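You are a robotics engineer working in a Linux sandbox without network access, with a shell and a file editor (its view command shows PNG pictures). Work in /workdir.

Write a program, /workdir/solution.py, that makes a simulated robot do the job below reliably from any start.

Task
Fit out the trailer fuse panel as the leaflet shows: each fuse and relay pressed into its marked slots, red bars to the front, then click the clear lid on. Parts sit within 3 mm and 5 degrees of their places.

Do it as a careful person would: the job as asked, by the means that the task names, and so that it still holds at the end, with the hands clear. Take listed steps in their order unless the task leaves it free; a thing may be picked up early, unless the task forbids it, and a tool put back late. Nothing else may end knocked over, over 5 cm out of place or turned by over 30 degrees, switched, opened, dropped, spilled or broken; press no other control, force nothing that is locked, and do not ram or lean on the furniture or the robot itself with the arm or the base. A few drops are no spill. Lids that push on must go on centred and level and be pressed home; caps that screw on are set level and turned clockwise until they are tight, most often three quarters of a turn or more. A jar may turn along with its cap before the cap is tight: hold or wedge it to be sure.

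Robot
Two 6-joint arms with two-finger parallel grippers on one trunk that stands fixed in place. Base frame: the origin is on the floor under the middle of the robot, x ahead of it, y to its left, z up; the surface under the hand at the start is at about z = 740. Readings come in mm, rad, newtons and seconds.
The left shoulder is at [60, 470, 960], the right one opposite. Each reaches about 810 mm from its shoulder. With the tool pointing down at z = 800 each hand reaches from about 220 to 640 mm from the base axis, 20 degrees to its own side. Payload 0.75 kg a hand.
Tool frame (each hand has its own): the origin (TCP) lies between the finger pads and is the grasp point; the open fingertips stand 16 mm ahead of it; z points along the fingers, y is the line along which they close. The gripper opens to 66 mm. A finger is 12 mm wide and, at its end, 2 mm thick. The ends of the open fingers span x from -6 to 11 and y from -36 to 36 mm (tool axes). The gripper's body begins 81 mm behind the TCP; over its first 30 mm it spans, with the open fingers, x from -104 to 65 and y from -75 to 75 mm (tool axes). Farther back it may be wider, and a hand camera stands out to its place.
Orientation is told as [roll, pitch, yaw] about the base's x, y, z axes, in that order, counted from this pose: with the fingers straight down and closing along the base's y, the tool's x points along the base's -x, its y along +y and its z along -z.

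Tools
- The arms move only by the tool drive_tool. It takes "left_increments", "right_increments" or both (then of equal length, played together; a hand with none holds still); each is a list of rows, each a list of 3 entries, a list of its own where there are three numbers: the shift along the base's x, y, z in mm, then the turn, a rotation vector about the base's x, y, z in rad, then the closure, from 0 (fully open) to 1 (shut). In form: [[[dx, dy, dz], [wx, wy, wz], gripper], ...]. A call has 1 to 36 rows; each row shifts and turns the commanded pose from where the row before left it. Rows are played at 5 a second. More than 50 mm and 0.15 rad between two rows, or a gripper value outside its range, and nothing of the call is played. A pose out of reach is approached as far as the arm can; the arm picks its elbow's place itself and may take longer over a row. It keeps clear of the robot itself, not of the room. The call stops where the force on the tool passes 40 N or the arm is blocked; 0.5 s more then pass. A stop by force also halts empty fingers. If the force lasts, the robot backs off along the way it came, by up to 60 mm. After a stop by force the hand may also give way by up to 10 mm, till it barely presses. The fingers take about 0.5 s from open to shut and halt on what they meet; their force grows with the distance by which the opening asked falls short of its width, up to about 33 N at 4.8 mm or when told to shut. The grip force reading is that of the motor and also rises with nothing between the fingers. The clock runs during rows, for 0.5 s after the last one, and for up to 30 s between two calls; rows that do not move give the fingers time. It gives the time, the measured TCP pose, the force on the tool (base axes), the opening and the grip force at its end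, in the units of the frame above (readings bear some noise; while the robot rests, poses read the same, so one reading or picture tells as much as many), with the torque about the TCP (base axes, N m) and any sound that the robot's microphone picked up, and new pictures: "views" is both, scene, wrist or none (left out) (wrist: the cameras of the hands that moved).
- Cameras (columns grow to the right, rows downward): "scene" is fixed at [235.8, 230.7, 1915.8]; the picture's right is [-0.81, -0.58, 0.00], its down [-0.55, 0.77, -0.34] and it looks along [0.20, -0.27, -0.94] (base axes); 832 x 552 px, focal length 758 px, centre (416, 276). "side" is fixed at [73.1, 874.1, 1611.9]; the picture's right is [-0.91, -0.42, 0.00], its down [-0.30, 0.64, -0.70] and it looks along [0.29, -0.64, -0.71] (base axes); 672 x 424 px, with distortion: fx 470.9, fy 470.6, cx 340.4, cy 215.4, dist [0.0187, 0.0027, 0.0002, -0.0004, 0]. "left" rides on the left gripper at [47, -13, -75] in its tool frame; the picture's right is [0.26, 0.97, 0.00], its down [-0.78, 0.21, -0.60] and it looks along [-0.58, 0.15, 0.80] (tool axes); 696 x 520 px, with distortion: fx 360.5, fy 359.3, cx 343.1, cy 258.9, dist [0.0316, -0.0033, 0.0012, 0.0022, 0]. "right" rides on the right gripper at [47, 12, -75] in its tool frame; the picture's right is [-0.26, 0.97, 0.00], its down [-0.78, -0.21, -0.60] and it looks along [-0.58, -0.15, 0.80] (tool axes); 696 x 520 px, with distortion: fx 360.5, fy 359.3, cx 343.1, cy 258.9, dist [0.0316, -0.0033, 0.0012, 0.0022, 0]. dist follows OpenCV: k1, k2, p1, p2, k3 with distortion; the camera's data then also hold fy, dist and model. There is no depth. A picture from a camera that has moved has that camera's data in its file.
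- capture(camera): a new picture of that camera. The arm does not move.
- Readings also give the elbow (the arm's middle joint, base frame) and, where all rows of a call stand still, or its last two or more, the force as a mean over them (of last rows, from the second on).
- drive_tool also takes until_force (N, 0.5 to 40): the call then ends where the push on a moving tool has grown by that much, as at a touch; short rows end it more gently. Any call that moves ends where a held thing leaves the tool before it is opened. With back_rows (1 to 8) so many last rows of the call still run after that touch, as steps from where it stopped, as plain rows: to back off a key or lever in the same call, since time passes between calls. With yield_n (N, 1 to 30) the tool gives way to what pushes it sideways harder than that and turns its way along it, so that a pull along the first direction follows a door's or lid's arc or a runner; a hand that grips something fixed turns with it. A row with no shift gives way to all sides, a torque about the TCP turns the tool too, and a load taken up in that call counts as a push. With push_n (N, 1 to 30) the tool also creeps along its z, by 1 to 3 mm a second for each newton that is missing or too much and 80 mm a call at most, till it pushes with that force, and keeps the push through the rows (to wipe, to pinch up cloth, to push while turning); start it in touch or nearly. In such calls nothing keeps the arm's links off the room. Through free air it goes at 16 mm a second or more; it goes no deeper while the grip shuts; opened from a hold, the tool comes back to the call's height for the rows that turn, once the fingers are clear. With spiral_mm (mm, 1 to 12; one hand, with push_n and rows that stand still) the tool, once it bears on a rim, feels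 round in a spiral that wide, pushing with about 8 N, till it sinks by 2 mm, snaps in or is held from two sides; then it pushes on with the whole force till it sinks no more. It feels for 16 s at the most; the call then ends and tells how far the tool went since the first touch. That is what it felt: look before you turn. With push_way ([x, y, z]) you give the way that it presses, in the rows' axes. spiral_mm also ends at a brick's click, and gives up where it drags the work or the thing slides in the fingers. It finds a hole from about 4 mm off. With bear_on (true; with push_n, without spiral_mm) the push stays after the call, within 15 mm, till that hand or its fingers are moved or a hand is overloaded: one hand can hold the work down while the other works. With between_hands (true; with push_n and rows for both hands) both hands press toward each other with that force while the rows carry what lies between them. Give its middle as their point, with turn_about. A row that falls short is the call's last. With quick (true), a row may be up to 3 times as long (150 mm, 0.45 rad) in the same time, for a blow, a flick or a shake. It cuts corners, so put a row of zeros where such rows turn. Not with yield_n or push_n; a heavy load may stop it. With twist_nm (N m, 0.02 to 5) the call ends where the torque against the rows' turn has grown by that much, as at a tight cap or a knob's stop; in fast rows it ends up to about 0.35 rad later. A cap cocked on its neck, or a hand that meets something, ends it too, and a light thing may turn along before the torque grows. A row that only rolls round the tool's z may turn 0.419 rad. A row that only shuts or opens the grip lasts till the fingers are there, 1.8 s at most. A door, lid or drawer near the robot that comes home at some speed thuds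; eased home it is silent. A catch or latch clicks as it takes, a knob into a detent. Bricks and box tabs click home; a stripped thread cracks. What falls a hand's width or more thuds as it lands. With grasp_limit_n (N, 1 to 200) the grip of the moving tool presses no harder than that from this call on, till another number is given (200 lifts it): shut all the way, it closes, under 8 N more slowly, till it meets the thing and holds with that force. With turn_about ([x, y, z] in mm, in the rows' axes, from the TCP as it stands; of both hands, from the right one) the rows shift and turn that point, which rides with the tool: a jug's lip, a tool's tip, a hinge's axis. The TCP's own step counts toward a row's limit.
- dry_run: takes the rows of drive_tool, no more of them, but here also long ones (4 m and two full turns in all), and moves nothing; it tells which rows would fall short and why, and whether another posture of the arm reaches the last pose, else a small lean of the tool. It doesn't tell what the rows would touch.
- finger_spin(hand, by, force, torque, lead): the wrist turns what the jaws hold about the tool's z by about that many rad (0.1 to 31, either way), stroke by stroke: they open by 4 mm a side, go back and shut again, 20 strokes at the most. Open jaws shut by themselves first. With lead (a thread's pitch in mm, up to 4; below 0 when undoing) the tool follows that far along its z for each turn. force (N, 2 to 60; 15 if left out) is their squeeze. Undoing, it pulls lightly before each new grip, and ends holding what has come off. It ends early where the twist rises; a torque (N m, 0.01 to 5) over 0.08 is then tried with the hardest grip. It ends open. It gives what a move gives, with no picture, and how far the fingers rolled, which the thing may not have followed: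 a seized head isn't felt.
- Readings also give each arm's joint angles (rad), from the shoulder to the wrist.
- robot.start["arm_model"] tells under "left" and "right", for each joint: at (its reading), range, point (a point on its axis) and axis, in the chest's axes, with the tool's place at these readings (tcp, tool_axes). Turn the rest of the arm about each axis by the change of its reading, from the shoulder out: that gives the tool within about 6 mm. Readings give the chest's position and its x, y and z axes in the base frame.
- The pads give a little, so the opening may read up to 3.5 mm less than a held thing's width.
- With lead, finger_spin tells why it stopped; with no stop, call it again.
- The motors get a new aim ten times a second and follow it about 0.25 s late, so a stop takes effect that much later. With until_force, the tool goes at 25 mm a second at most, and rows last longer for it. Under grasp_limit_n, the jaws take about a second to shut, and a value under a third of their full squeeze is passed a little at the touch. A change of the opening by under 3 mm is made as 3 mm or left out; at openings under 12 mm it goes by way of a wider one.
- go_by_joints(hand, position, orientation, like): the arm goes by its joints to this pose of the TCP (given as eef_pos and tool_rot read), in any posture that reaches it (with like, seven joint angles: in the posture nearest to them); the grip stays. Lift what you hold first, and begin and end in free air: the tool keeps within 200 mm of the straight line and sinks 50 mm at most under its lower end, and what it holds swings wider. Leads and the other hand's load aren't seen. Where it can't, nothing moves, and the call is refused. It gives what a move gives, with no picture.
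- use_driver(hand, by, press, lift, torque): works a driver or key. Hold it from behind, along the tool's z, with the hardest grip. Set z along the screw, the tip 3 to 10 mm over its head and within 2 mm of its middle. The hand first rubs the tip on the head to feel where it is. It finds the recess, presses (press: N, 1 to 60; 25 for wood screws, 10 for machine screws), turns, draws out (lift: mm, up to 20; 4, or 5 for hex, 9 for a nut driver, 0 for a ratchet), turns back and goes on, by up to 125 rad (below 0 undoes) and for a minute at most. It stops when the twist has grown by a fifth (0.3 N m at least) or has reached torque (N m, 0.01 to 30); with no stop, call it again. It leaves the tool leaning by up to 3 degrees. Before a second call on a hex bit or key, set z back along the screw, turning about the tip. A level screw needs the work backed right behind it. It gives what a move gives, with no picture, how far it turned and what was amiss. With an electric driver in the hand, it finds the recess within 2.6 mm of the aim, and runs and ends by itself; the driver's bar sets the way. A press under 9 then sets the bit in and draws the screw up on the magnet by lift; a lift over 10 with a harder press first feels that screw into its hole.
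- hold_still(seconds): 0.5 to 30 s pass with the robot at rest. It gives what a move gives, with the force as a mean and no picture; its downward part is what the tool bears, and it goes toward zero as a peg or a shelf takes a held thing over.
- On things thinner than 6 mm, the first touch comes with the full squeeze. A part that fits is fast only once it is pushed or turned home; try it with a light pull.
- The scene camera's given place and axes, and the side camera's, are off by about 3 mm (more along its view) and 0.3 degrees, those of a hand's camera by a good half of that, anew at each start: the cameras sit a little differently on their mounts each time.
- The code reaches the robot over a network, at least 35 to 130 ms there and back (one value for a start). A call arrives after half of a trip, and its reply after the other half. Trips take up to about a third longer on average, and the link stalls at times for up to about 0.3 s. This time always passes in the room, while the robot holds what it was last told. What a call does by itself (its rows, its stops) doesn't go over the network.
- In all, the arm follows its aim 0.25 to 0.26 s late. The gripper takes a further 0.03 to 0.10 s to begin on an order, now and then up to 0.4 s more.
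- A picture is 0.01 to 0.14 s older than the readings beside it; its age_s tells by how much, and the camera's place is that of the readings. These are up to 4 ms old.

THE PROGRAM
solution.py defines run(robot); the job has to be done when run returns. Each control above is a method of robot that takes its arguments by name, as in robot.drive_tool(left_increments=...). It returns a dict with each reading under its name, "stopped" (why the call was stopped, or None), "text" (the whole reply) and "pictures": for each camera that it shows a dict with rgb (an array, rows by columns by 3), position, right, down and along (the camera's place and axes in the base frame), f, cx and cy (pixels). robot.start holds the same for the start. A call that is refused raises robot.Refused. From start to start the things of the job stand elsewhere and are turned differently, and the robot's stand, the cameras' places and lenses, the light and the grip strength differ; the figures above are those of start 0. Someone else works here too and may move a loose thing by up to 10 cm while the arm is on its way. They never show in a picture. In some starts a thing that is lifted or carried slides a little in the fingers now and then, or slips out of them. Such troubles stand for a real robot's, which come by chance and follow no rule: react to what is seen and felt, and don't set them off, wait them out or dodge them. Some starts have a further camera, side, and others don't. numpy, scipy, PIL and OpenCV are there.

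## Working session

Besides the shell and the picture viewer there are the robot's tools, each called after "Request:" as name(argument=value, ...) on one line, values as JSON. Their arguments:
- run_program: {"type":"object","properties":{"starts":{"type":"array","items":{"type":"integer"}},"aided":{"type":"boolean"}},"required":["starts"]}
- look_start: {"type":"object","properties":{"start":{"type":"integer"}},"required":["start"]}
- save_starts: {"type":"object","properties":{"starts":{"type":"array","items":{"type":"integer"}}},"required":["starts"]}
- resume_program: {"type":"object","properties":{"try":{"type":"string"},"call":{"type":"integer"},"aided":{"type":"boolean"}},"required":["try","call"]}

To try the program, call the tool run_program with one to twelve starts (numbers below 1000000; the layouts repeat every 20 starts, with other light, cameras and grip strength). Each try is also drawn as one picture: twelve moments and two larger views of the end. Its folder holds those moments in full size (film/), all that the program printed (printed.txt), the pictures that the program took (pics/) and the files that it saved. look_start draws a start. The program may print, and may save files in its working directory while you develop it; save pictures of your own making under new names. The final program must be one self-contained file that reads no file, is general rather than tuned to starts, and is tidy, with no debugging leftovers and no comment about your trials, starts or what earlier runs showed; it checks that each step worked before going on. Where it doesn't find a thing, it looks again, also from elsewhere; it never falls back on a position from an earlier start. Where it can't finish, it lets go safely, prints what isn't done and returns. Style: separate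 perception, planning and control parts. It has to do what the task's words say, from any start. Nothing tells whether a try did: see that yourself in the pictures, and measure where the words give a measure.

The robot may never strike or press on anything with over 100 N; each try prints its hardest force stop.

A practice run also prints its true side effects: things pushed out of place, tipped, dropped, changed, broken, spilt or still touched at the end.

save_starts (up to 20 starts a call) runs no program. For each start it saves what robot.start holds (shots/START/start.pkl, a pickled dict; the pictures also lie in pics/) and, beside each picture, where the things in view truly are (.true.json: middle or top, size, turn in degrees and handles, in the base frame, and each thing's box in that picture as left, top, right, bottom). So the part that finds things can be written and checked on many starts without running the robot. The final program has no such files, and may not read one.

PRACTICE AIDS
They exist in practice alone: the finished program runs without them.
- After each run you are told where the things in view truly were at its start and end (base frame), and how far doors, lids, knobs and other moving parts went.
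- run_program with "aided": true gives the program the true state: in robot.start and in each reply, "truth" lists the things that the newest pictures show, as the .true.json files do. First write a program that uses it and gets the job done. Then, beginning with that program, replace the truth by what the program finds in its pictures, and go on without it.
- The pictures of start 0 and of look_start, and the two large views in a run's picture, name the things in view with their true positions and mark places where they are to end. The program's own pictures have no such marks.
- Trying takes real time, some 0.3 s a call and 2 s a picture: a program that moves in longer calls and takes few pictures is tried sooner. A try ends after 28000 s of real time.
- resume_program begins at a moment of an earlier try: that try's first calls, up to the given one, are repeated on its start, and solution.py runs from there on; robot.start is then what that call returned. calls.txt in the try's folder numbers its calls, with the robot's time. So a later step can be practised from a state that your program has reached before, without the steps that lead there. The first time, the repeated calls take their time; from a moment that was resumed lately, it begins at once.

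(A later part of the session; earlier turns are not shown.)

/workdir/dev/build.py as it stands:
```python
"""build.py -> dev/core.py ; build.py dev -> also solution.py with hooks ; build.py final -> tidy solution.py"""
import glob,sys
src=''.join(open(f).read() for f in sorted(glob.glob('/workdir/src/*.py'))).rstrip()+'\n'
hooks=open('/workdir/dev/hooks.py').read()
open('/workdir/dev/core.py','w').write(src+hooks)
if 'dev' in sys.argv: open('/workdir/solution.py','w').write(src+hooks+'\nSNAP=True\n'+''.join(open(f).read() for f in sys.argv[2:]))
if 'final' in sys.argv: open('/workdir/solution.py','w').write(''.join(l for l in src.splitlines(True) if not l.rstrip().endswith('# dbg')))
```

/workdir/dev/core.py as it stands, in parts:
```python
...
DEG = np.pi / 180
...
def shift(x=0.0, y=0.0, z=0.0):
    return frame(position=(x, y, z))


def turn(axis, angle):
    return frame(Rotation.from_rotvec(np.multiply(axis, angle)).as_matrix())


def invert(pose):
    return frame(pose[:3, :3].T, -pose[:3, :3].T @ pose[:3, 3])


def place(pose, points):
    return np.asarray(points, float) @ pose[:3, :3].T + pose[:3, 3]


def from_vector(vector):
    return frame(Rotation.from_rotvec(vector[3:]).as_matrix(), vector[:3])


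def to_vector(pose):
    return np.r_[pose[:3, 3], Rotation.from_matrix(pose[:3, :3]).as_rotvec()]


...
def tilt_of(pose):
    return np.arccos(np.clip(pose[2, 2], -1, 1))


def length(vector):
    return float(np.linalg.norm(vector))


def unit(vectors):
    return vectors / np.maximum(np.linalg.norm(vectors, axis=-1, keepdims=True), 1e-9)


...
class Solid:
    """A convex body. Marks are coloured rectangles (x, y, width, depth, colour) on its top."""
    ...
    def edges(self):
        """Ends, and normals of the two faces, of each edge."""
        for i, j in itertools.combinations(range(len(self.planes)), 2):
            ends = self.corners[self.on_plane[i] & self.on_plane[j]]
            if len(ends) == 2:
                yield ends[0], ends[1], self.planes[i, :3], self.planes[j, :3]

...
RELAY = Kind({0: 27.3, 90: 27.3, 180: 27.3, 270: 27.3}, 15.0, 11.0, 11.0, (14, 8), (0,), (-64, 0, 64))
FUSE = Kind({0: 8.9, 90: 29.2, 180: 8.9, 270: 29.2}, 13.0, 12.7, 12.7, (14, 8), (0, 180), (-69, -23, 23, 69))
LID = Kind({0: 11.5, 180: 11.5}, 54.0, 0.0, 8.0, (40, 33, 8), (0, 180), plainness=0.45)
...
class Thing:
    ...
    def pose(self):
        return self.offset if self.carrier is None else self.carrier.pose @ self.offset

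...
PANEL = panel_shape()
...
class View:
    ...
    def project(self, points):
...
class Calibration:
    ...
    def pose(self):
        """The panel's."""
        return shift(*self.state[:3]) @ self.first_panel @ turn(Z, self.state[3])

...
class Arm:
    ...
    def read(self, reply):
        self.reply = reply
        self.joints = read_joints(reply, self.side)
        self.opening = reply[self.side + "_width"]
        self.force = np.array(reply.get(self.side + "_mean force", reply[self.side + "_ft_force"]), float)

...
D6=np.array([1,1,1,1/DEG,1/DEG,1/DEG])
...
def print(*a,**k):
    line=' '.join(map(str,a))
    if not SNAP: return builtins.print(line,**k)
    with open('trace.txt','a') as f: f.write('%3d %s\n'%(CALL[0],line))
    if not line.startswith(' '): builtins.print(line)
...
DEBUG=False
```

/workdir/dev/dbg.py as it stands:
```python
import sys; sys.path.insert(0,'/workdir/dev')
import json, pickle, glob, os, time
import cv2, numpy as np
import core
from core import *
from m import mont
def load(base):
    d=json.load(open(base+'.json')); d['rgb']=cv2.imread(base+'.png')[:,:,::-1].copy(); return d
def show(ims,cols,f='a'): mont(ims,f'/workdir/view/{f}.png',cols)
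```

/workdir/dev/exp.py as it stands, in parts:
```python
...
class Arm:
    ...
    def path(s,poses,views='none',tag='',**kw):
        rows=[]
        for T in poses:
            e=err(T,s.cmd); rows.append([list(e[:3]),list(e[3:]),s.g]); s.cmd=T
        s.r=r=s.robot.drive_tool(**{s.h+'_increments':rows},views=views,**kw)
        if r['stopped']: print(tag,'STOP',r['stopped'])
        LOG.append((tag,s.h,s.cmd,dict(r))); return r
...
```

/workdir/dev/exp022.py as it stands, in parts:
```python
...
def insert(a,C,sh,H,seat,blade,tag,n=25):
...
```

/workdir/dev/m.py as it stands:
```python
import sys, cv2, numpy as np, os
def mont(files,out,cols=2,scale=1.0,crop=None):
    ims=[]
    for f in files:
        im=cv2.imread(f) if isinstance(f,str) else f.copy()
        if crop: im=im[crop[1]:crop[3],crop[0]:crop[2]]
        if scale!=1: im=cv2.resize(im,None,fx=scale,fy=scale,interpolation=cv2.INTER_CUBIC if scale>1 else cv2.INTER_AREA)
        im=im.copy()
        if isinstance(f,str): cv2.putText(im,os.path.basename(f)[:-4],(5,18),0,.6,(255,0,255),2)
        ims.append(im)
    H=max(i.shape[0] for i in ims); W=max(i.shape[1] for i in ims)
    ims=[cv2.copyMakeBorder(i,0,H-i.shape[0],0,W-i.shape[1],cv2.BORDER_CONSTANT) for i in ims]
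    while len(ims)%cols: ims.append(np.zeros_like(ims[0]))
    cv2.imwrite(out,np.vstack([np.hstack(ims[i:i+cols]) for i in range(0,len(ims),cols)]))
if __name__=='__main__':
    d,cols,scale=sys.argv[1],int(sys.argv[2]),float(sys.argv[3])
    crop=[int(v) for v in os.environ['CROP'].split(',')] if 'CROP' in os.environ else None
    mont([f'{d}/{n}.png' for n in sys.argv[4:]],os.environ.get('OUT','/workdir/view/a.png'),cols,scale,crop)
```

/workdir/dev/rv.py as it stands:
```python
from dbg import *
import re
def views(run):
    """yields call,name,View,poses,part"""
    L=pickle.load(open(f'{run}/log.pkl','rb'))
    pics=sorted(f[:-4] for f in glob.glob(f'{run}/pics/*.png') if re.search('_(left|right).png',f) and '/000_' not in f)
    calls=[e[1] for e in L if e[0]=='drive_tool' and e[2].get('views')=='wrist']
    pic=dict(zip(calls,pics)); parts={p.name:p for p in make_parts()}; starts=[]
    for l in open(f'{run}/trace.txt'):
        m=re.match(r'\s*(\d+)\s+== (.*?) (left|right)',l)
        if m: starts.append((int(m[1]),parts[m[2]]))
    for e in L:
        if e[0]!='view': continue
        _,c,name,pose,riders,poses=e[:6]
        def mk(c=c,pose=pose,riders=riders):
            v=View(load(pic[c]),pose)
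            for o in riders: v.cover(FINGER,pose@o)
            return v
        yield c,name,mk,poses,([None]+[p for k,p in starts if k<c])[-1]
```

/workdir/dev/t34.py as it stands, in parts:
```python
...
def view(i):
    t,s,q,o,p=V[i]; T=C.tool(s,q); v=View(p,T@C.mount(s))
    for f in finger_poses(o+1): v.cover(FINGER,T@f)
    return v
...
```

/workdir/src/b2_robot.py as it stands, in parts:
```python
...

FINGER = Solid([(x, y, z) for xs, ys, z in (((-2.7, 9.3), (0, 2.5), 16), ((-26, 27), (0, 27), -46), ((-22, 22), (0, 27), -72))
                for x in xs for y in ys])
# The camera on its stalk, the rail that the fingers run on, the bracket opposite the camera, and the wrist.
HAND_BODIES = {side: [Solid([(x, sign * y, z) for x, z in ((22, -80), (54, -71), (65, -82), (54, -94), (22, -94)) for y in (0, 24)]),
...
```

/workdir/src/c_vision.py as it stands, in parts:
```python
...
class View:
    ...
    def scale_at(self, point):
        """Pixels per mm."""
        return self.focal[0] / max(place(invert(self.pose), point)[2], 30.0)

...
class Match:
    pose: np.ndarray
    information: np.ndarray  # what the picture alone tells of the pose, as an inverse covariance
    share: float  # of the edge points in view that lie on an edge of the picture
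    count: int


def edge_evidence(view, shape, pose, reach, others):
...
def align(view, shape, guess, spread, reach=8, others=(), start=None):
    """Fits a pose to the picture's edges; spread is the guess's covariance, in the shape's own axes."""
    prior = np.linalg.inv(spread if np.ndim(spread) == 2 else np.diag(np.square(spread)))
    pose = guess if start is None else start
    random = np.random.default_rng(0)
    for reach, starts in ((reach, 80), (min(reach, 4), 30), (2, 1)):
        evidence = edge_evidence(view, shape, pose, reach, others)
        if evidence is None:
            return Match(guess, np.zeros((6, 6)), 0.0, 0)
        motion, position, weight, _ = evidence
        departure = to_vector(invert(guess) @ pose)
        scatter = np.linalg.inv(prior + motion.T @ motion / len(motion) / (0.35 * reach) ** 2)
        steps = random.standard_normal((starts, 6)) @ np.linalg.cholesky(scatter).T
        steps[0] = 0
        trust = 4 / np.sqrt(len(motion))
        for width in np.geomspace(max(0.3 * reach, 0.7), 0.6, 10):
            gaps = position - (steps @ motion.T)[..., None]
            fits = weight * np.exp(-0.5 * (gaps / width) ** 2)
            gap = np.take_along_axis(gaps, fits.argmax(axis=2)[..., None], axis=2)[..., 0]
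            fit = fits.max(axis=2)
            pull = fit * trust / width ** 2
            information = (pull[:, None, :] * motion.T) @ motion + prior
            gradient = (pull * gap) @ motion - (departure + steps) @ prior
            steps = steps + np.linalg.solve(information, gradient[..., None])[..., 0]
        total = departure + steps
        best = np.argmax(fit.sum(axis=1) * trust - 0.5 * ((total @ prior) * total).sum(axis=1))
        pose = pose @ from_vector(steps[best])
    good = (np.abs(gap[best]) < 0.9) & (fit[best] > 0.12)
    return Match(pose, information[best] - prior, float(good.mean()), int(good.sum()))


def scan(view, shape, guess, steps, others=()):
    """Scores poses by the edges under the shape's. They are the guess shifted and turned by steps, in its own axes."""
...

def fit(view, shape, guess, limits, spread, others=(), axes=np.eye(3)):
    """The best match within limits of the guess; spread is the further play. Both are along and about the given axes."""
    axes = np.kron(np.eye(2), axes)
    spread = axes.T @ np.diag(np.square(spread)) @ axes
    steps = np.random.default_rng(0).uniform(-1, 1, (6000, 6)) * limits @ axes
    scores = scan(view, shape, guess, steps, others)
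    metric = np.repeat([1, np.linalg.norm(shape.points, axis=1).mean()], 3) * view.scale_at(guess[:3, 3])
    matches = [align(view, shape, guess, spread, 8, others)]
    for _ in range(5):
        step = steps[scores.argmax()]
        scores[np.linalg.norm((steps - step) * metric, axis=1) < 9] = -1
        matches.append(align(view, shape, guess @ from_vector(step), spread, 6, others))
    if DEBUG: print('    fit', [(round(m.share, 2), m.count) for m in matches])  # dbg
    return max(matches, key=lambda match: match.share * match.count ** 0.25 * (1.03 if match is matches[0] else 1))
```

```bash
cd /workdir && for s in 3 4 5 8 9 10; do echo "--- $s"; grep -B4 "Trying" runs/028_start$s/trace.txt | cut -c1-110 | grep -v "^--"; done | head -90
```

```text
--- 3
171    push 14 [-0.2 -1.2  1.7 -0.1 -0.4 -0.2] [ 3.  -2.4 17. ]
172    eased [ 0.2 -1.   1.6 -0.5 -0.6  0. ] [-2.4  4.7  4.5]
175    locate 0.81 155 [-2.4 -0.2  1.4  0.3 -0.1  0.5]
175    left at [-0.2  2.4  1.4 -0.1 -0.3  0.5]
175 Trying again, since the 40 A fuse doesn't sit in its place.
--- 4
175    push 24 [ -2.    2.1 -10.5   0.8   0.7   0.6] [ 1.7 -0.8 28.1]
176    push 27 [ -2.1   2.1 -10.4   0.7   0.7   0.6] [ 1.9 -1.4 31.8]
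177    push 30 [ -2.1   2.1 -10.4   0.7   0.7   0.6] [-0.6  2.  32.4]
178    eased [ 0.4  0.5 -9.   0.2  0.1  0.4] [-1.9  2.2  3.3]
178 Trying again, since the 40 A fuse doesn't click home.
251    push 14 [-0.2 -0.9  1.7  0.   0.1  0.3] [ 1.5 -1.1 15.4]
252    eased [-0.1 -0.9  1.6 -0.   0.1  0.3] [ 2.1 -0.8  2.7]
255    locate 0.7 139 [-2.9 -0.5  2.  -0.  -0.1  1. ]
255    left at [-0.5  2.9  2.  -0.1  0.   1. ]
255 Trying again, since the 20 A fuse doesn't sit in its place.
--- 5
146    push 24 [ 0.2 -1.3 -6.7  0.1  0.2 -0.1] [ 0.8  1.3 30. ]
147    push 27 [ 0.4 -1.2 -6.7  0.1  0.1 -0. ] [ 1.4  1.8 30.2]
148    push 30 [ 0.3 -1.2 -6.7  0.1  0.1 -0. ] [ 0.8  2.2 33. ]
149    eased [ 1.4 -0.8 -6.8  0.2 -0.2 -0.1] [0.3 1.  5.7]
149 Trying again, since the 50 A fuse doesn't click home.
166    push 24 [-0.  -0.7 -5.9 -0.6  0.2  0.2] [-2.2  0.3 27.1]
167    push 27 [-0.1 -0.9 -5.6 -0.6  0.1  0.1] [-2.6 -1.  31.1]
168    push 30 [ 0.  -0.8 -5.7 -0.6  0.1  0.1] [-3.  -0.8 33.4]
169    eased [ 0.3 -1.1 -5.8 -0.6 -0.2  0.1] [-0.6  0.6  6.4]
169 Trying again, since the 50 A fuse doesn't click home.
303    push 14 [-0.3  1.  -0.1  0.2  0.2 -0.1] [-2.9 -0.7 19.7]
304    eased [ 0.1  1.1 -0.   0.3 -0.1  0. ] [-4.8 -3.6  3.6]
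307    locate 0.85 172 [ 2.3 -0.6 -1.2 -0.4  0.2 -0.3]
307    left at [-0.6 -2.3 -1.2  0.2  0.4 -0.3]
307 Trying again, since the lid doesn't sit in its place.
--- 8
164    push 10 [ 0.   0.4  0.  -0.   0.1  0. ] [ 1.   0.3 11.5]
165    eased [ 0.1  0.4  0.1  0.1  0.1 -0.3] [-0.4 -0.7  5.8]
168    locate 0.76 136 [ 2.6 -0.3  1.5  0.4 -0.1 -0. ]
168    left at [-0.3 -2.6  1.5 -0.1 -0.4 -0. ]
168 Trying again, since the 40 A fuse doesn't sit in its place.
256    push 14 [-0.  -1.3  1.1 -0.2 -0.2  0.2] [-1.5  3.  17.8]
257    eased [-0.1 -1.3  1.  -0.3 -0.2  0.3] [-0.9  2.1  4.4]
260    locate 0.82 158 [-2.4 -0.2  1.1 -0.1 -0.3  0.4]
260    left at [-0.2  2.4  1.1 -0.3  0.1  0.4]
260 Trying again, since the 20 A fuse doesn't sit in its place.
--- 9
145    push 24 [-2.4  1.6 -9.8  2.4  0.3 -0.5] [ 1.2 -0.9 25.4]
146    push 27 [-2.5  1.6 -9.6  2.3  0.4 -0.5] [ 5.3 -6.2 28.1]
147    push 30 [-2.3  2.1 -9.2  2.5  0.4 -0.5] [ 1.4 -0.9 28.9]
148    eased [-1.4  1.3 -8.6  2.2  0.2 -0.2] [ 3.  -3.9  5.7]
148 Trying again, since the 50 A fuse doesn't click home.
162    push 14 [ 0.1 -0.3  1.8 -0.8  0.  -0.1] [ 0.9 -0.3 16.1]
163    eased [ 0.  -0.4  2.  -0.9 -0.1  0. ] [-1.2  2.4  4.6]
166    locate 0.77 127 [ 1.7  0.7 -1.8  0.1 -0.1 -0.5]
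166    left at [ 0.7 -1.7 -1.8 -0.1 -0.1 -0.5]
166 Trying again, since the 50 A fuse doesn't sit in its place.
252    push 6 [ 0.2 -0.8 -4.2  0.1  0.2 -0.2] [-2.8  4.1 15. ]
253    eased [ 0.2 -0.6 -4.1 -0.1  0.2 -0.1] [-6.5  8.1  9.9]
256    locate 0.71 140 [-1.5 -0.4  2.3  0.5 -0.   1.1]
256    left at [-0.4  1.5  2.3 -0.  -0.5  1.1]
256 Trying again, since the 30 A fuse doesn't sit in its place.
337    hold 0.55 157 [-2.7 -0.  -0.6 -0.2 -0.8 -0.2]
337    panel (0.88, 46, array([-0.1,  0.1, -0. ,  0. ,  0. , -0. ]))
337    hover [ 3.1 -3.9  6.   0.2 -0.4  0.4]
338    !! drive_tool stopped in row 4 (left hand): the held thing left the tool; the commanded pose is now the
338 Trying again, since the left arm was stopped: stopped in row 4 (left hand): the held thing left the tool; 
--- 10
223    push 14 [-1.1  0.8  2.7  0.3  0.1 -0. ] [ 0.8  0.1 14.3]
224    eased [-0.8  1.2  2.9  0.4  0.  -0.1] [ 0.5 -0.6  2.8]
227    locate 0.74 142 [-3.1 -0.5  1.8  0.  -0.   1. ]
227    left at [-0.4  3.1  1.8 -0.  -0.   1. ]
227 Trying again, since the 20 A fuse doesn't sit in its place.
254    push 10 [-0.5 -0.8  1.3 -0.7  0.5  0. ] [ 1.   1.9 12.8]
255    eased [-0.5 -0.8  1.4 -0.7  0.5  0. ] [-1.1  0.6  3.3]
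258    locate 0.71 126 [ 2.9 -0.1  1.5 -0.   0.  -0.8]
258    left at [-0.2 -2.9  1.5  0.   0.  -0.8]
258 Trying again, since the 20 A fuse doesn't sit in its place.
287    push 6 [-0.1  0.8 -2.8 -0.2  0.2 -0.3] [-2.2 -2.5 15.2]
288    eased [-0.   0.8 -2.9 -0.2  0.2 -0.3] [-4.2 -4.   9.2]
291    locate 0.71 130 [-2.7  0.1 -0.  -0.2 -0.  -0.7]
291    left at [ 0.1  2.7 -0.  -0.   0.2 -0.7]
291 Trying again, since the 20 A fuse doesn't sit in its place.
321    push 24 [-0.  -2.  -9.4 -0.8  0.1 -0.1] [-1.6 -0.5 27.9]
322    push 27 [-0.  -2.  -9.4 -0.8  0.1 -0.1] [ 0.7  1.8 31.2]
323    push 30 [-0.  -2.7 -9.  -0.9  0.3  0. ] [-0.6  0.6 32.9]
324    eased [ 1.1 -1.7 -9.4 -0.6 -0.1 -0.2] [-2.  -1.   4.1]
324 Trying again, since the 20 A fuse doesn't click home.
370    push 18 [-0.3 -0.6  0.2 -0.3  0.  -0.1] [-3.6 -2.8 20.7]
371    eased [-0.1 -0.7  0.1 -0.3 -0.1 -0.1] [-0.6  0.1  5.3]
374    locate 0.79 146 [ 2.1  1.  -1.3  0.3  0.2  0.3]
374    left at [ 1.  -2.1 -1.3  0.2 -0.3  0.3]
```

```bash
cd /workdir && python3 - <<'E'
import pickle
L=pickle.load(open('runs/028_start2/log.pkl','rb'))
for e in L:
    if e[0]=='drive_tool' and e[1] in (129,132,134,136): print(e[1],[t for t in e[3]['truth'] if t['name']=='maxi fuse' and t['centre'][2]>766])
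    if e[0]=='drive_tool' and e[1] in (140,141,142): print(e[1],[l for l in e[3]['text'].split('\n') if not l.startswith(('right','chest','left_j','left_el'))])
print(set(t['name'] for e in L if e[0]!='view' for t in (e[3].get('truth') or [])))
E
python3 - <<'E'
import sys; sys.path.insert(0,'/workdir/dev')
from m import mont
R='/workdir/runs/028_start'
mont([R+n+'.jpg' for n in ('2/v129_hold','2/v132_hold','2/v136_hold','3/v175_locate','10/v227_locate','10/v374_locate')],'/workdir/view/a.png',3)
E
```

```text
129 [{'name': 'maxi fuse', 'centre': [362.0, 160.0, 801.0], 'size': [29.0, 9.0, 34.0], 'yaw': -83.0, 'tilt': 1, 'foot_top_z': [784.0, 819.0]}]
132 [{'name': 'maxi fuse', 'centre': [380.0, -129.0, 798.0], 'size': [29.0, 9.0, 34.0], 'yaw': -90.0, 'tilt': 2, 'foot_top_z': [781.0, 816.0]}]
134 [{'name': 'maxi fuse', 'centre': [377.0, -136.0, 801.0], 'size': [29.0, 9.0, 34.0], 'yaw': -90.0, 'tilt': 6, 'foot_top_z': [783.0, 820.0]}]
136 [{'name': 'maxi fuse', 'centre': [378.0, -134.0, 788.0], 'size': [29.0, 9.0, 34.0], 'yaw': -90.0, 'tilt': 5, 'foot_top_z': [769.0, 806.0]}]
140 ['t: 337.4', 'left_eef_pos: [383.4, -130.6, 799.9]', 'left_tool_rot: [0.014, -0.82, -1.564]', 'left_ft_force: [-0.6, 2.2, 14.2]', 'left_mean force: [-0.19, 0.72, 13.46]', 'left_torque: [0.01, -0.06, 0.0]', 'left_width: 6.8', 'left_gripper_force: 32.2', "left joints allow a turn about the tool's z of: [1.745, -4.189]"]
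141 ['t: 339.4', 'left_eef_pos: [383.5, -131.0, 796.9]', 'left_tool_rot: [0.016, -0.82, -1.564]', 'left_ft_force: [2.8, -3.3, 15.5]', 'left_mean force: [2.15, -3.07, 15.15]', 'left_torque: [-0.02, 0.05, -0.06]', 'left_width: 6.8', 'left_gripper_force: 32.7', "left joints allow a turn about the tool's z of: [1.745, -4.189]"]
142 ['t: 341.4', 'left_eef_pos: [383.7, -131.1, 796.8]', 'left_tool_rot: [0.011, -0.822, -1.562]', 'left_ft_force: [-0.5, 2.0, 21.8]', 'left_mean force: [-1.15, 2.4, 22.01]', 'left_torque: [0.07, -0.01, 0.12]', 'left_width: 7.1', 'left_gripper_force: 32.5', "left joints allow a turn about the tool's z of: [1.745, -4.189]"]
{'wooden fuse block', 'banded deep socket', 'plug-in relay', 'banded short socket', 'socket holder', 'wooden relay block', 'fuse panel leaflet', 'clear panel lid', 'maxi fuse'}
```

View /workdir/view/a.png

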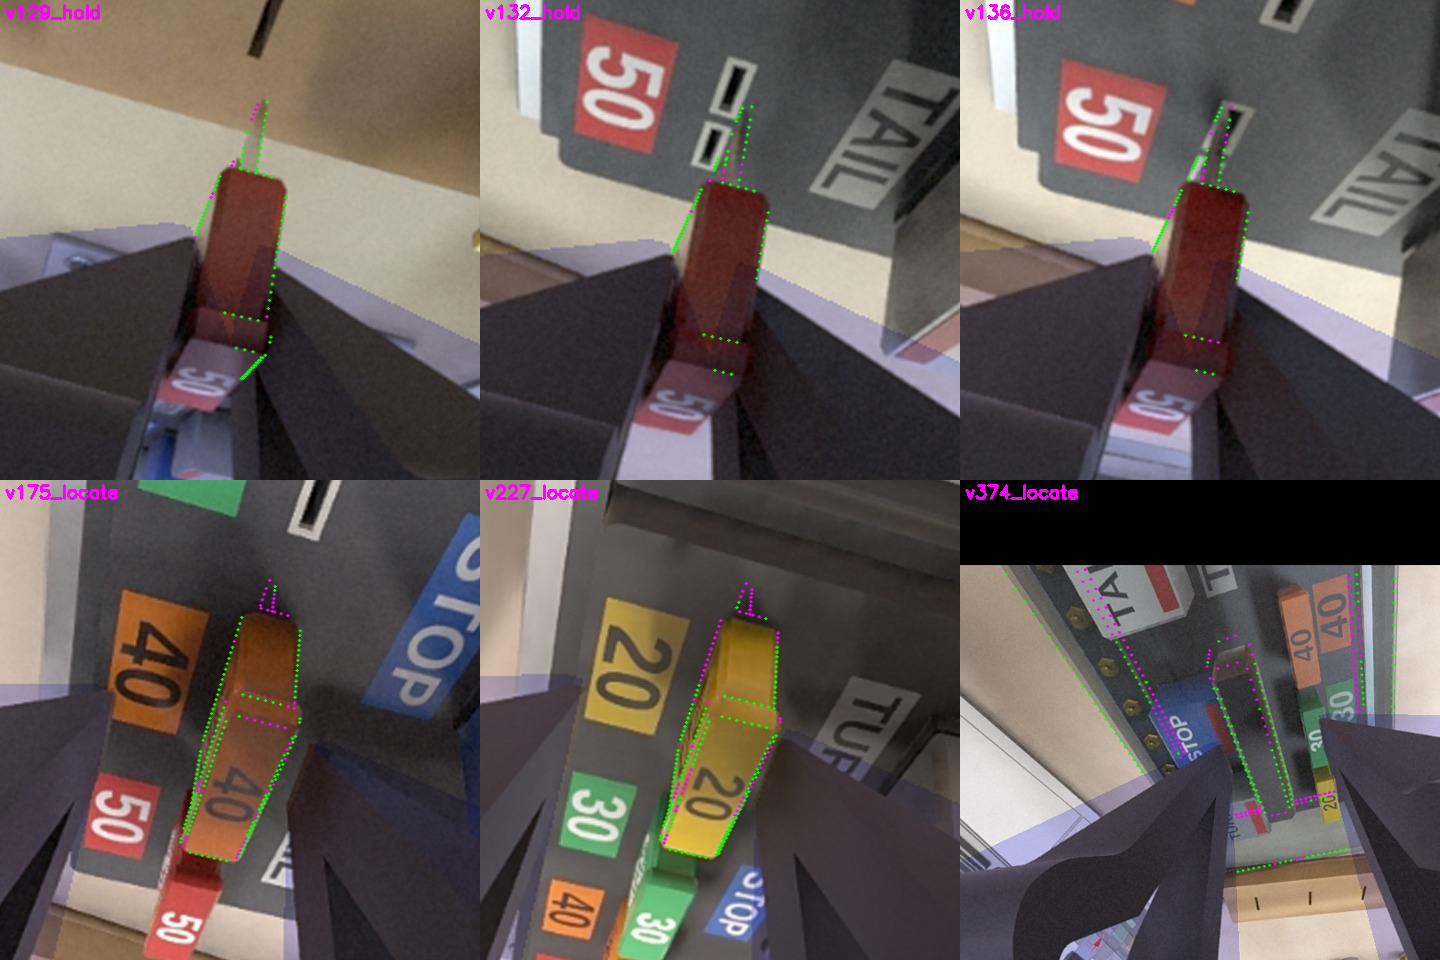

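```bash
cd /workdir/dev && cat >> rv.py <<'E'
NAMES={RELAY:'plug-in relay',FUSE:'maxi fuse',LID:'clear panel lid'}
MID={RELAY:7.5,FUSE:4.45,LID:29.6}
PANELS={0:(550,-30),1:(450,-80),2:(400,-80),3:(450,-30),4:(450,20),5:(450,-180),6:(500,-30),7:(400,-30),8:(400,-130),9:(450,20),10:(450,-80),11:(400,-80),12:(450,-30),13:(400,-180),14:(500,-180),15:(450,-30),16:(400,20),17:(500,-80),18:(500,-30),19:(500,-30)}
def true_part(L,c,part,pose):
    r=[e for e in L if e[0]=='drive_tool' and e[1]==c][0][3]
    mid=place(pose,(0,0,MID[part.kind]))
    T=[t for t in r.get('truth') or [] if t['name']==NAMES[part.kind]]
    if not T: return None
    t=min(T,key=lambda t:length(t['centre']-mid))
    return t if length(t['centre']-mid)<15 else None
def panel_error(run,c=None):
    L=pickle.load(open(f'{run}/log.pkl','rb')); s=int(run.split('start')[-1])%20
    P=[e[5][0] for e in L if e[0]=='view' and e[2] in('panel','survey') and (c is None or e[1]<=c)][-1]
    return shift(*PANELS[s],770)@turn(Z,-90*DEG)@invert(P)
E
cat > t51.py <<'E'
from rv import *
for run in sorted(glob.glob('/workdir/runs/028_start*')):
    L=pickle.load(open(f'{run}/log.pkl','rb')); G={(e[1],e[2]):e[6] for e in L if e[0]=='view'}
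    prev=None
    for c,name,mk,poses,part in views(run):
        if name!='hold': continue
        d=to_vector(invert(G[c,name])@poses[0])*D6
        E=panel_error(run,c); p=E@poses[0]; t=true_part(L,c,part,p)
        if t is None: continue
        err=p[:3,:3].T@(place(p,(0,0,MID[part.kind]))-t['centre'])
        line=f"{run[-2:]} {c} {part.name[4:8]} upd {d} err {err} tilt {tilt_of(p)/DEG:.1f} true {t.get('tilt',0)}"
        if length(d[:3])>1.5 or length(d[3:])>2.5: print(line, '| before', prev)
        prev=f"{err}"
E
python3 t51.py | cut -c1-150
```

```text
10 186 30 A upd [-1.6 -0.3  1.5  0.3 -0.7  0. ] err [-1.1 -0.   0.9] tilt 1.6 true 2 | before [ 0.4  0.1 -0.4]
10 211 20 A upd [ 2.2  0.6 -2.   0.3 -2.2 -0. ] err [ 2.7  0.5 -2.9] tilt 2.4 true 1 | before [-1.3  0.1  0.7]
10 214 20 A upd [-0.8 -0.  -0.1 -0.2  3.8  0.2] err [ 1.9  1.1 -2.9] tilt 4.3 true 3 | before [ 2.7  0.5 -2.9]
10 240 20 A upd [-1.3  0.3 -1.4  0.5 -0.3  0.2] err [-0.9  0.4 -1.7] tilt 1.8 true 1 | before [ 1.4  1.2 -3.4]
10 243 20 A upd [-1.4  0.3 -1.7 -0.4 -0.8 -0.1] err [-2.8  0.9 -2.8] tilt 1.5 true 2 | before [-0.9  0.4 -1.7]
10 247 20 A upd [ 1.2 -0.2  1.5  0.4  0.9 -0. ] err [-1.7 -0.1 -1.9] tilt 1.0 true 2 | before [-2.9  1.1 -3.4]
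10 274 20 A upd [-1.5  0.1  0.9  0.3  3.9  0.2] err [0.3 0.1 0.9] tilt 4.2 true 3 | before [ 1.7 -0.3  0.3]
10 276 20 A upd [ 1.  -0.2  1.5  0.4  0.7  0.2] err [ 1.  -0.7  3. ] tilt 0.9 true 2 | before [0.3 0.1 0.9]
10 309 20 A upd [-1.3  0.4 -2.9 -0.4 -1.5 -0.1] err [-1.8  0.5 -3.9] tilt 2.1 true 1 | before [-0.6 -0.4 -0.6]
11 150 40 A upd [ 1.6  0.4 -1.5 -0.1  0.7 -0. ] err [ 1.3  0.2 -1.6] tilt 2.0 true 2 | before [-0.1 -0.1 -0.6]
11 153 40 A upd [-1.6 -0.3  0.2 -0.2  1.7 -0. ] err [ 0.7  1.1 -1.4] tilt 2.2 true 2 | before [ 1.3  0.2 -1.6]
11 180 30 A upd [-1.   0.4 -2.3 -0.3 -0.8  0.1] err [-2.1  1.  -3.2] tilt 1.2 true 1 | before [-1.4  0.1 -0.5]
11 182 30 A upd [ 0.9 -0.3  1.3  0.2  0.5  0.1] err [-1.3  0.7 -2.3] tilt 0.8 true 1 | before [-2.1  1.  -3.2]
11 184 30 A upd [ 0.8 -0.3  1.6  0.1  0.6 -0. ] err [-0.1 -0.1  0.2] tilt 0.8 true 0 | before [-1.3  0.7 -2.3]
11 210 20 A upd [-0.9 -0.4  1.7  0.2 -0.5 -0.1] err [-0.5 -0.1  0.3] tilt 1.4 true 2 | before [ 1.3 -0.4 -1.6]
11 212 20 A upd [-0.8 -0.2  2.   0.3 -0.6 -0.1] err [-0.8  0.1  1.9] tilt 0.5 true 1 | before [-0.5 -0.1  0.3]
t2 132 50 A upd [ 1.9  0.5 -2.6 -0.3  5.4 -0. ] err [ 3.1  0.6 -1.7] tilt 6.2 true 2 | before [ 0.8  0.1 -0.6]
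t3 159 40 A upd [ 1.4  0.5 -1.9  0.   0.1 -0. ] err [ 3.5  2.  -2.6] tilt 2.3 true 2 | before [ 0.2 -0.  -0.3]
t3 164 40 A upd [-2.4 -0.4  0.5 -0.4  3.1  0.3] err [ 0.1  0.3 -1.9] tilt 3.1 true 1 | before [ 1.7  0.1 -2.6]
t3 192 40 A upd [-1.5  0.6 -1.9  0.5  0.7  0.2] err [-2.3  0.7 -2.7] tilt 1.7 true 1 | before [-0.1  0.4 -2.5]
t3 199 40 A upd [ 0.9 -0.4  1.5  0.2  0.9  0.1] err [-0.3  0.3 -0.5] tilt 1.0 true 1 | before [-1.5  0.7 -2.1]
t3 227 30 A upd [-0.7 -0.2  1.8  0.2 -1.  -0.1] err [-0.7 -0.2  0.6] tilt 1.1 true 0 | before [-0.1 -0.4 -0.6]
t3 251 20 A upd [-1.4 -0.2  2.2  0.4  0.3 -0.1] err [0.2 1.  0.9] tilt 2.2 true 2 | before [-0.2  0.2  0.4]
t3 254 20 A upd [ 0.9  0.3 -2.6 -0.4  1.8 -0.2] err [ 0.2  0.2 -1.9] tilt 2.8 true 2 | before [0.2 1.  0.9]
t4 103 TURN upd [-0.5  0.  -3.8  0.1  1.7 -0.2] err [ 0.   0.3 -0.5] tilt 2.2 true 2 | before [ 0.4 -0.1 -0.3]
t4 211 30 A upd [-2.2 -0.2  0.3  0.1  3.9  0.1] err [-1.3  0.2 -0.7] tilt 4.3 true 1 | before [ 0.7  1.2 -1.2]
t4 268 20 A upd [ 2.   0.3 -3.9 -0.1  2.3  0. ] err [ 0.   0.1 -2.8] tilt 3.8 true 1 | before [ 0.5  0.  -2.5]
t4 302 lid upd [ 0.6 -0.2 -6.2 -0.3 -0.5 -0.3] err [ 0.6 -0.  -0.2] tilt 2.3 true 2 | before [ 0.5  0.4 -0.1]
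t5 98 TURN upd [ 0.1 -0.4 -3.   1.8 -0.2 -0.3] err [ 0.4 -0.7  0.9] tilt 1.1 true 1 | before [ 0.  -0.1 -1.3]
t5 136 50 A upd [-1.2  0.5 -3.3 -0.1 -1.9  0.1] err [-2.8  1.3 -5.2] tilt 1.7 true 0 | before [-1.5  0.4 -2.3]
t5 151 50 A upd [-1.3  0.5 -2.9 -0.3 -3.   0.1] err [-4.2  1.6 -8.8] tilt 4.8 true 2 | before [-3.   0.9 -5.3]
t5 171 50 A upd [ 0.2  0.   0.  -0.1 -2.7 -0.2] err [-3.4  1.4 -6.6] tilt 3.5 true 1 | before [-3.2  1.5 -6.5]
t5 174 50 A upd [ 0.8 -0.2  1.5  0.1  0.7 -0.2] err [-2.7  0.7 -4.8] tilt 1.1 true 2 | before [-3.4  1.4 -6.6]
t5 178 50 A upd [-1.9  0.6 -3.8 -0.1 -2.1  0.1] err [-5.7  1.2 -8.9] tilt 2.2 true 2 | before [-3.   1.3 -5.3]
t5 207 40 A upd [ 1.3 -0.2 -0.3 -0.1 -2.8 -0.1] err [ 0.6  0.1 -0.8] tilt 2.7 true 0 | before [-0.6  0.1 -0.8]
t5 232 30 A upd [ 0.7 -0.3  1.8  0.2  0.9  0. ] err [-0.5 -0.5  1.4] tilt 1.3 true 1 | before [-0.6 -0.8 -0.1]
t5 238 30 A upd [ 0.5 -0.2  1.6  0.3  1.1 -0. ] err [ 0.9 -0.1  3.2] tilt 1.4 true 1 | before [ 0.2 -0.6  1.7]
t5 322 lid upd [-2.   0.6  1.   0.9  1.  -0. ] err [0.5 0.5 0. ] tilt 1.6 true 2 | before [ 0.6  0.1 -0.4]
t6 120 TURN upd [ 0.7  0.  -2.8 -0.3 -1.4 -0.2] err [-0.4  0.8 -0.6] tilt 2.2 true 2 | before [ 1.3  1.6 -1.2]
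t6 151 50 A upd [ 0.3  0.5 -2.2  0.4  0.1  0.2] err [-0.3  0.8  0. ] tilt 1.1 true 1 | before [-0.  -0.1  0.4]
t6 214 30 A upd [ 1.   0.2 -1.6 -0.5  2.4 -0.2] err [ 0.9  0.2 -0.6] tilt 2.1 true 2 | before [-0.3 -0.1  0.9]
t6 275 lid upd [ 5.  -0.6  1.  -0.2  0.3 -0. ] err [ 3.8 -0.1  0.6] tilt 0.6 true 0 | before [-1.5  0.6 -0.1]
t8 247 20 A upd [-2.1 -0.5  0.8 -0.2  1.8  0.1] err [-0.2  0.6 -1.6] tilt 1.9 true 0 | before [ 1.6  1.  -2.4]
t8 273 20 A upd [ 3.2  0.3 -3.1  0.4 -1.7 -0.2] err [ 1.4  0.2 -2.8] tilt 0.8 true 3 | before [-0.3 -0.1 -0.7]
t8 276 20 A upd [-0.3 -0.1  1.7  0.3 -2.  -0.1] err [ 0.1 -0.  -1.2] tilt 2.2 true 2 | before [ 1.4  0.2 -2.8]
t8 278 20 A upd [-0.7 -0.2  1.6  0.3 -1.4 -0. ] err [-0.3  0.3  0.5] tilt 1.6 true 0 | before [ 0.1 -0.  -1.2]
t9 135 50 A upd [-1.2 -0.2 -0.6 -0.1  4.2 -0.1] err [ 1.2 -0.2 -2.5] tilt 4.6 true 0 | before [ 0.5  0.3 -0.9]
t9 137 50 A upd [ 2.2  0.3 -0.1 -0.1 -3.  -0.3] err [ 2.4  0.6 -2.9] tilt 1.7 true 3 | before [ 1.2 -0.2 -2.5]
t9 150 50 A upd [-2.  -0.3  0.1 -0.4  6.8  0.1] err [ 1.7  0.1 -4.1] tilt 6.8 true 2 | before [ 2.4  0.6 -2.9]
t9 153 50 A upd [ 0.5 -0.   1.9  0.6 -4.5 -0.1] err [ 1.8  0.3 -2.5] tilt 5.0 true 5 | before [ 1.7  0.1 -4.1]
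t9 155 50 A upd [-1.5 -0.2 -0.4 -0.   3.1  0. ] err [ 0.4  0.4 -2. ] tilt 3.4 true 0 | before [ 1.8  0.3 -2.5]
t9 182 50 A upd [ 1.3  0.1  1.3 -0.2 -5.6  0. ] err [0.6 0.2 2.4] tilt 6.9 true 3 | before [-0.3 -0.   1.4]
t9 187 50 A upd [-2.   0.1  0.4 -0.1  5.7 -0.1] err [-0.5  0.5  2.6] tilt 5.8 true 4 | before [0.6 0.5 2.7]
t9 213 40 A upd [-0.9 -0.3  1.7  0.2 -0.6 -0.1] err [-0.4  0.1  0.6] tilt 1.6 true 2 | before [-0.9 -0.9 -0.5]
t9 240 30 A upd [-1.1 -0.3  3.1  0.2 -1.3  0.1] err [-0.3 -1.9  2.4] tilt 1.6 true 3 | before [-0.3 -0.1  1.1]
t9 243 30 A upd [-1.  -0.3  1.8  0.4 -0.5 -0. ] err [-1.1 -1.1  3.7] tilt 1.3 true 2 | before [-0.3 -1.9  2.4]
t9 332 lid upd [-4.1 -0.4 -9.5  0.2 -0.9  0. ] err [-3.1 -0.9  4.8] tilt 1.5 true 0 | before [-0.5 -0.1 -1.4]
t9 337 lid upd [-2.7 -0.  -0.6 -0.2 -0.8 -0.2] err [-8.  -0.9  4.6] tilt 0.5 true 1 | before [-5.1 -0.5  4.6]
```

```bash
cd /workdir/dev && cat > t52.py <<'E'
from rv import *
ims=[]
for run,c0 in (('028_start2',132),('028_start5',136),('028_start9',135),('028_start10',211)):
    for c,name,mk,poses,part in views('/workdir/runs/'+run):
        if c==c0 and name=='hold':
            v=mk(); s=2.2; cpx=v.project(place(poses[0],(0,0,8))); o=cpx-150
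            im=((v.rgb[:,:,::-1]/255.)**.5*255).astype(np.uint8)
            im=cv2.warpAffine(im,np.array([[s,0,-o[0]*s],[0,s,-o[1]*s]]),(660,660),flags=cv2.INTER_CUBIC)
            for (sol,off),col in zip(v.riders,((0,255,255),(255,255,0))):
                for a,b,*_ in sol.edges():
                    P=(v.project(place(v.pose@off,np.linspace(a,b,30)))-o)*s
                    cv2.polylines(im,[P.astype(np.int32)],False,col,1,cv2.LINE_AA)
            ims.append(im)
show(ims,2)
E
python3 t52.py
```

```text
(no output)
```

View /workdir/view/a.png

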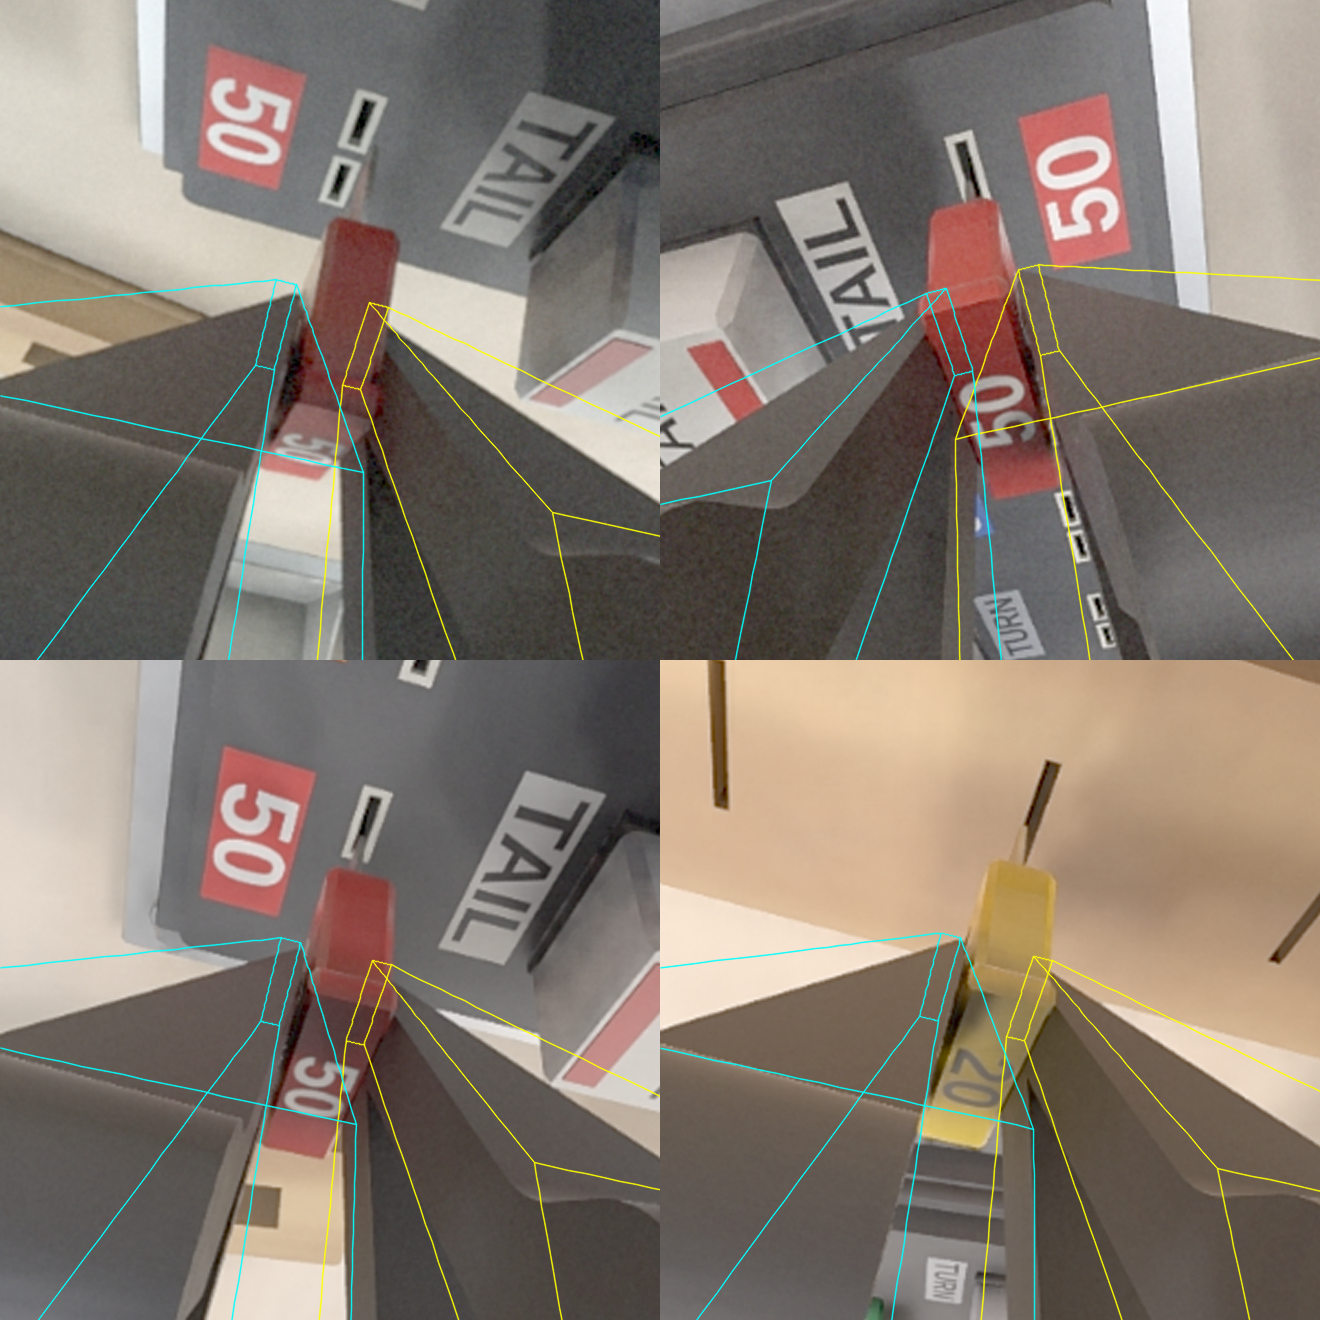

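```bash
cd /workdir && python3 - <<'E'
p='src/b2_robot.py'; s=open(p).read()
i=s.index("FINGER = Solid("); j=s.index("# The camera on its stalk")
s=s[:i]+'''FINGER = Solid([(x, y, z) for *xs, y, z in ((-2.7, 9.3, 0, 16), (-2.7, 9.3, 2.5, 16), (-26, 10, 0, -46), (-26, 27, 14, -46),
                                            (-26, 27, 27, -46), (-22, 10, 0, -72), (-22, 22, 27, -72)) for x in xs])
'''+s[j:]
open(p,'w').write(s)

p='src/c_vision.py'; s=open(p).read()
s=s.replace('''    share: float  # of the edge points in view that lie on an edge of the picture
    count: int
''','''    share: float  # of the edge points in view that lie on an edge of the picture
    count: int
    merit: float  # how well it agrees with both the picture and the guess
''')
s=s.replace("return Match(guess, np.zeros((6, 6)), 0.0, 0)","return Match(guess, np.zeros((6, 6)), 0.0, 0, -np.inf)")
s=s.replace('''        best = np.argmax(fit.sum(axis=1) * trust - 0.5 * ((total @ prior) * total).sum(axis=1))
''','''        merits = fit.sum(axis=1) * trust - 0.5 * ((total @ prior) * total).sum(axis=1)
        best = merits.argmax()
''')
s=s.replace("float(good.mean()), int(good.sum()))","float(good.mean()), int(good.sum()), merits[best])")
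i=s.index("def fit(view")
s=s[:i]+'''def find(view, shape, guess, spread, others=(), axes=np.eye(3)):
    """The best match round a guess whose errors along and about the given axes have this spread.

    A picture tells little of how far off a small thing is, so that is taken mostly from the guess.
    """
    axes = np.kron(np.eye(2), axes)
    covariance = axes.T @ np.diag(np.square(spread)) @ axes
    ray = np.r_[unit(place(invert(guess), view.pose[:3, 3]) - shape.points.mean(axis=0)), 0, 0, 0]
    wider = covariance + np.outer(ray, ray) * DEPTH_BLUR ** 2
    steps = np.random.default_rng(0).uniform(-2.4, 2.4, (6000, 6)) * spread @ axes
    scores = scan(view, shape, guess, steps, others)
    metric = np.repeat([1, np.linalg.norm(shape.points, axis=1).mean()], 3) * view.scale_at(guess[:3, 3])
    matches = [align(view, shape, guess, wider, 8, others)]
    for _ in range(4):
        step = steps[scores.argmax()]
        scores[np.linalg.norm((steps - step) * metric, axis=1) < 12] = -1
        matches.append(align(view, shape, guess, wider, 6, others, guess @ from_vector(step)))
    if DEBUG: print('    fit', [(round(m.share, 2), m.count, round(m.merit, 1)) for m in matches])  # dbg
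    match = max(matches, key=lambda match: match.merit)
    match.pose = guess @ from_vector(covariance @ np.linalg.solve(wider, to_vector(invert(guess) @ match.pose)))
    return match


DEPTH_BLUR = 2.5
'''
open(p,'w').write(s)
E
python3 dev/build.py; cd dev; cat > t53.py <<'E'
from rv import *
import sys
from multiprocessing import Pool
def one(run):
    L=pickle.load(open(f'{run}/log.pkl','rb')); G={}
    for e in L:
        if e[0]=='view': G.setdefault((e[1],e[2]),e[6])
    out=[]; last=None; seen=set()
    for c,name,mk,poses,part in views(run):
        if name=='locate': last=None
        if name!='hold' or c in seen or (len(sys.argv)>2 and part.kind is not eval(sys.argv[2])): continue
        seen.add(c); v=mk()
        if last is None: anchor=invert(v.pose)@G[c,name]; last=1
        for k,(sol,off) in enumerate(v.riders): v.riders[k]=(sol,off@shift(y=.6))
        g=v.pose@anchor
        E=panel_error(run,c)
        m=find(v,part.shape,g,SP,[(PANEL,invert(E)@shift(*PANELS[int(run.split('start')[-1])%20],770)@turn(Z,-90*DEG))])
        p=E@m.pose; t=true_part(L,c,part,p)
        if t is None: continue
        def err(p): return p[:3,:3].T@(place(p,(0,0,MID[part.kind]))-t['centre'])
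        out.append((run[-2:],c,part.name,err(p),err(E@poses[0]),tilt_of(p)/DEG,tilt_of(poses[0])/DEG,t.get('tilt',0),m.share,m.count,to_vector(invert(g)@m.pose)*D6))
    return out
exec(sys.argv[1])
R=sum(Pool(2).map(one,sorted(glob.glob('/workdir/runs/028_start*'))),[])
for k in ('relay','fuse','lid'):
    r=[x for x in R if k in x[2]]
    if not r: continue
    np.set_printoptions(precision=2)
    print(k,len(r),'rms new',np.sqrt(np.mean([x[3]**2 for x in r],0)),'mean',np.mean([x[3] for x in r],0),'old',np.sqrt(np.mean([x[4]**2 for x in r],0)),'tilt rms new %.2f old %.2f'%tuple(np.sqrt(np.mean([(x[i]-x[7])**2 for x in r])) for i in (5,6)),'share min %.2f med %.2f'%(min(x[8] for x in r),np.median([x[8] for x in r])))
np.set_printoptions(precision=1)
for x in sorted(R,key=lambda x:-length(x[3]))[:12]: print(x[0],x[1],x[2],x[3],'tilt %.1f %d share %.2f %d'%(x[5],x[7],x[8],x[9]),x[10])
E
time python3 t53.py "SP=np.array([.7,.4,4,.006,.02,.006])"
```

```text
relay 125 rms new [0.77 0.59 0.67] mean [-0.06  0.01 -0.15] old [0.72 0.55 0.6 ] tilt rms new 0.46 old 0.35 share min 0.71 med 0.86
fuse 193 rms new [0.86 0.53 0.94] mean [-0.01  0.07 -0.6 ] old [1.42 0.63 2.33] tilt rms new 0.73 old 1.47 share min 0.60 med 0.74
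lid 38 rms new [1.03 0.42 1.75] mean [ 0.2  -0.    0.26] old [1.87 0.45 1.41] tilt rms new 0.37 old 0.38 share min 0.52 med 0.80
t9 337 the lid [-0.8 -1.   5.3] tilt 0.7 1 share 0.52 156 [-0.2 -0.2 -9.1  0.3 -1.4 -0.2]
t9 332 the lid [ 0.6 -0.9  4.9] tilt 1.3 0 share 0.62 184 [-0.2 -0.4 -9.3  0.2 -1.4 -0.1]
t9 335 the lid [-1.1 -0.5  4.8] tilt 1.4 1 share 0.59 174 [-0.4 -0.1 -9.3  0.5 -1.2 -0.2]
t5 327 the lid [ 2.9 -0.3 -2.8] tilt 0.1 0 share 0.83 224 [-0.3  0.2 -1.1  0.7  0.9 -0.1]
t5 325 the lid [ 2.4 -0.2 -3. ] tilt 1.8 2 share 0.84 225 [-0.3  0.3 -1.2  0.8  0.9 -0. ]
t5 329 the lid [ 2.3 -0.7 -2.7] tilt 0.3 0 share 0.83 224 [-0.3  0.2 -1.1  0.7  0.9 -0. ]
t5 331 the lid [ 2.6 -0.3 -2.2] tilt 0.7 0 share 0.74 169 [-0.4 -0.6 -0.7  0.   0.6  0.3]
t0 104 the TURN relay [ 2.6  1.1 -1.9] tilt 0.2 1 share 0.84 195 [ 1.2 -0.1  0.3  0.1 -0.  -0.1]
t4 32 the TAIL relay [-3.2  1.1 -0.2] tilt 1.4 2 share 0.76 176 [-0.1 -0.2 -0.3 -0.2 -0.3 -0.1]
t4 130 the 50 A fuse [ 0.7  2.8 -1.8] tilt 1.1 2 share 0.81 177 [-0.  -0.   0.1 -0.2 -0.5  0.1]
t0 32 the TAIL relay [-1.3  2.8 -1.3] tilt 1.8 2 share 0.85 192 [-1.1  0.  -0.4 -0.1  0.6  0.3]
t0 102 the TURN relay [ 2.5  1.4 -1.7] tilt 1.6 2 share 0.86 200 [ 1.2 -0.1  0.3  0.1 -0.  -0. ]
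real	1m33.852s
user	2m30.590s
sys	0m5.625s
```

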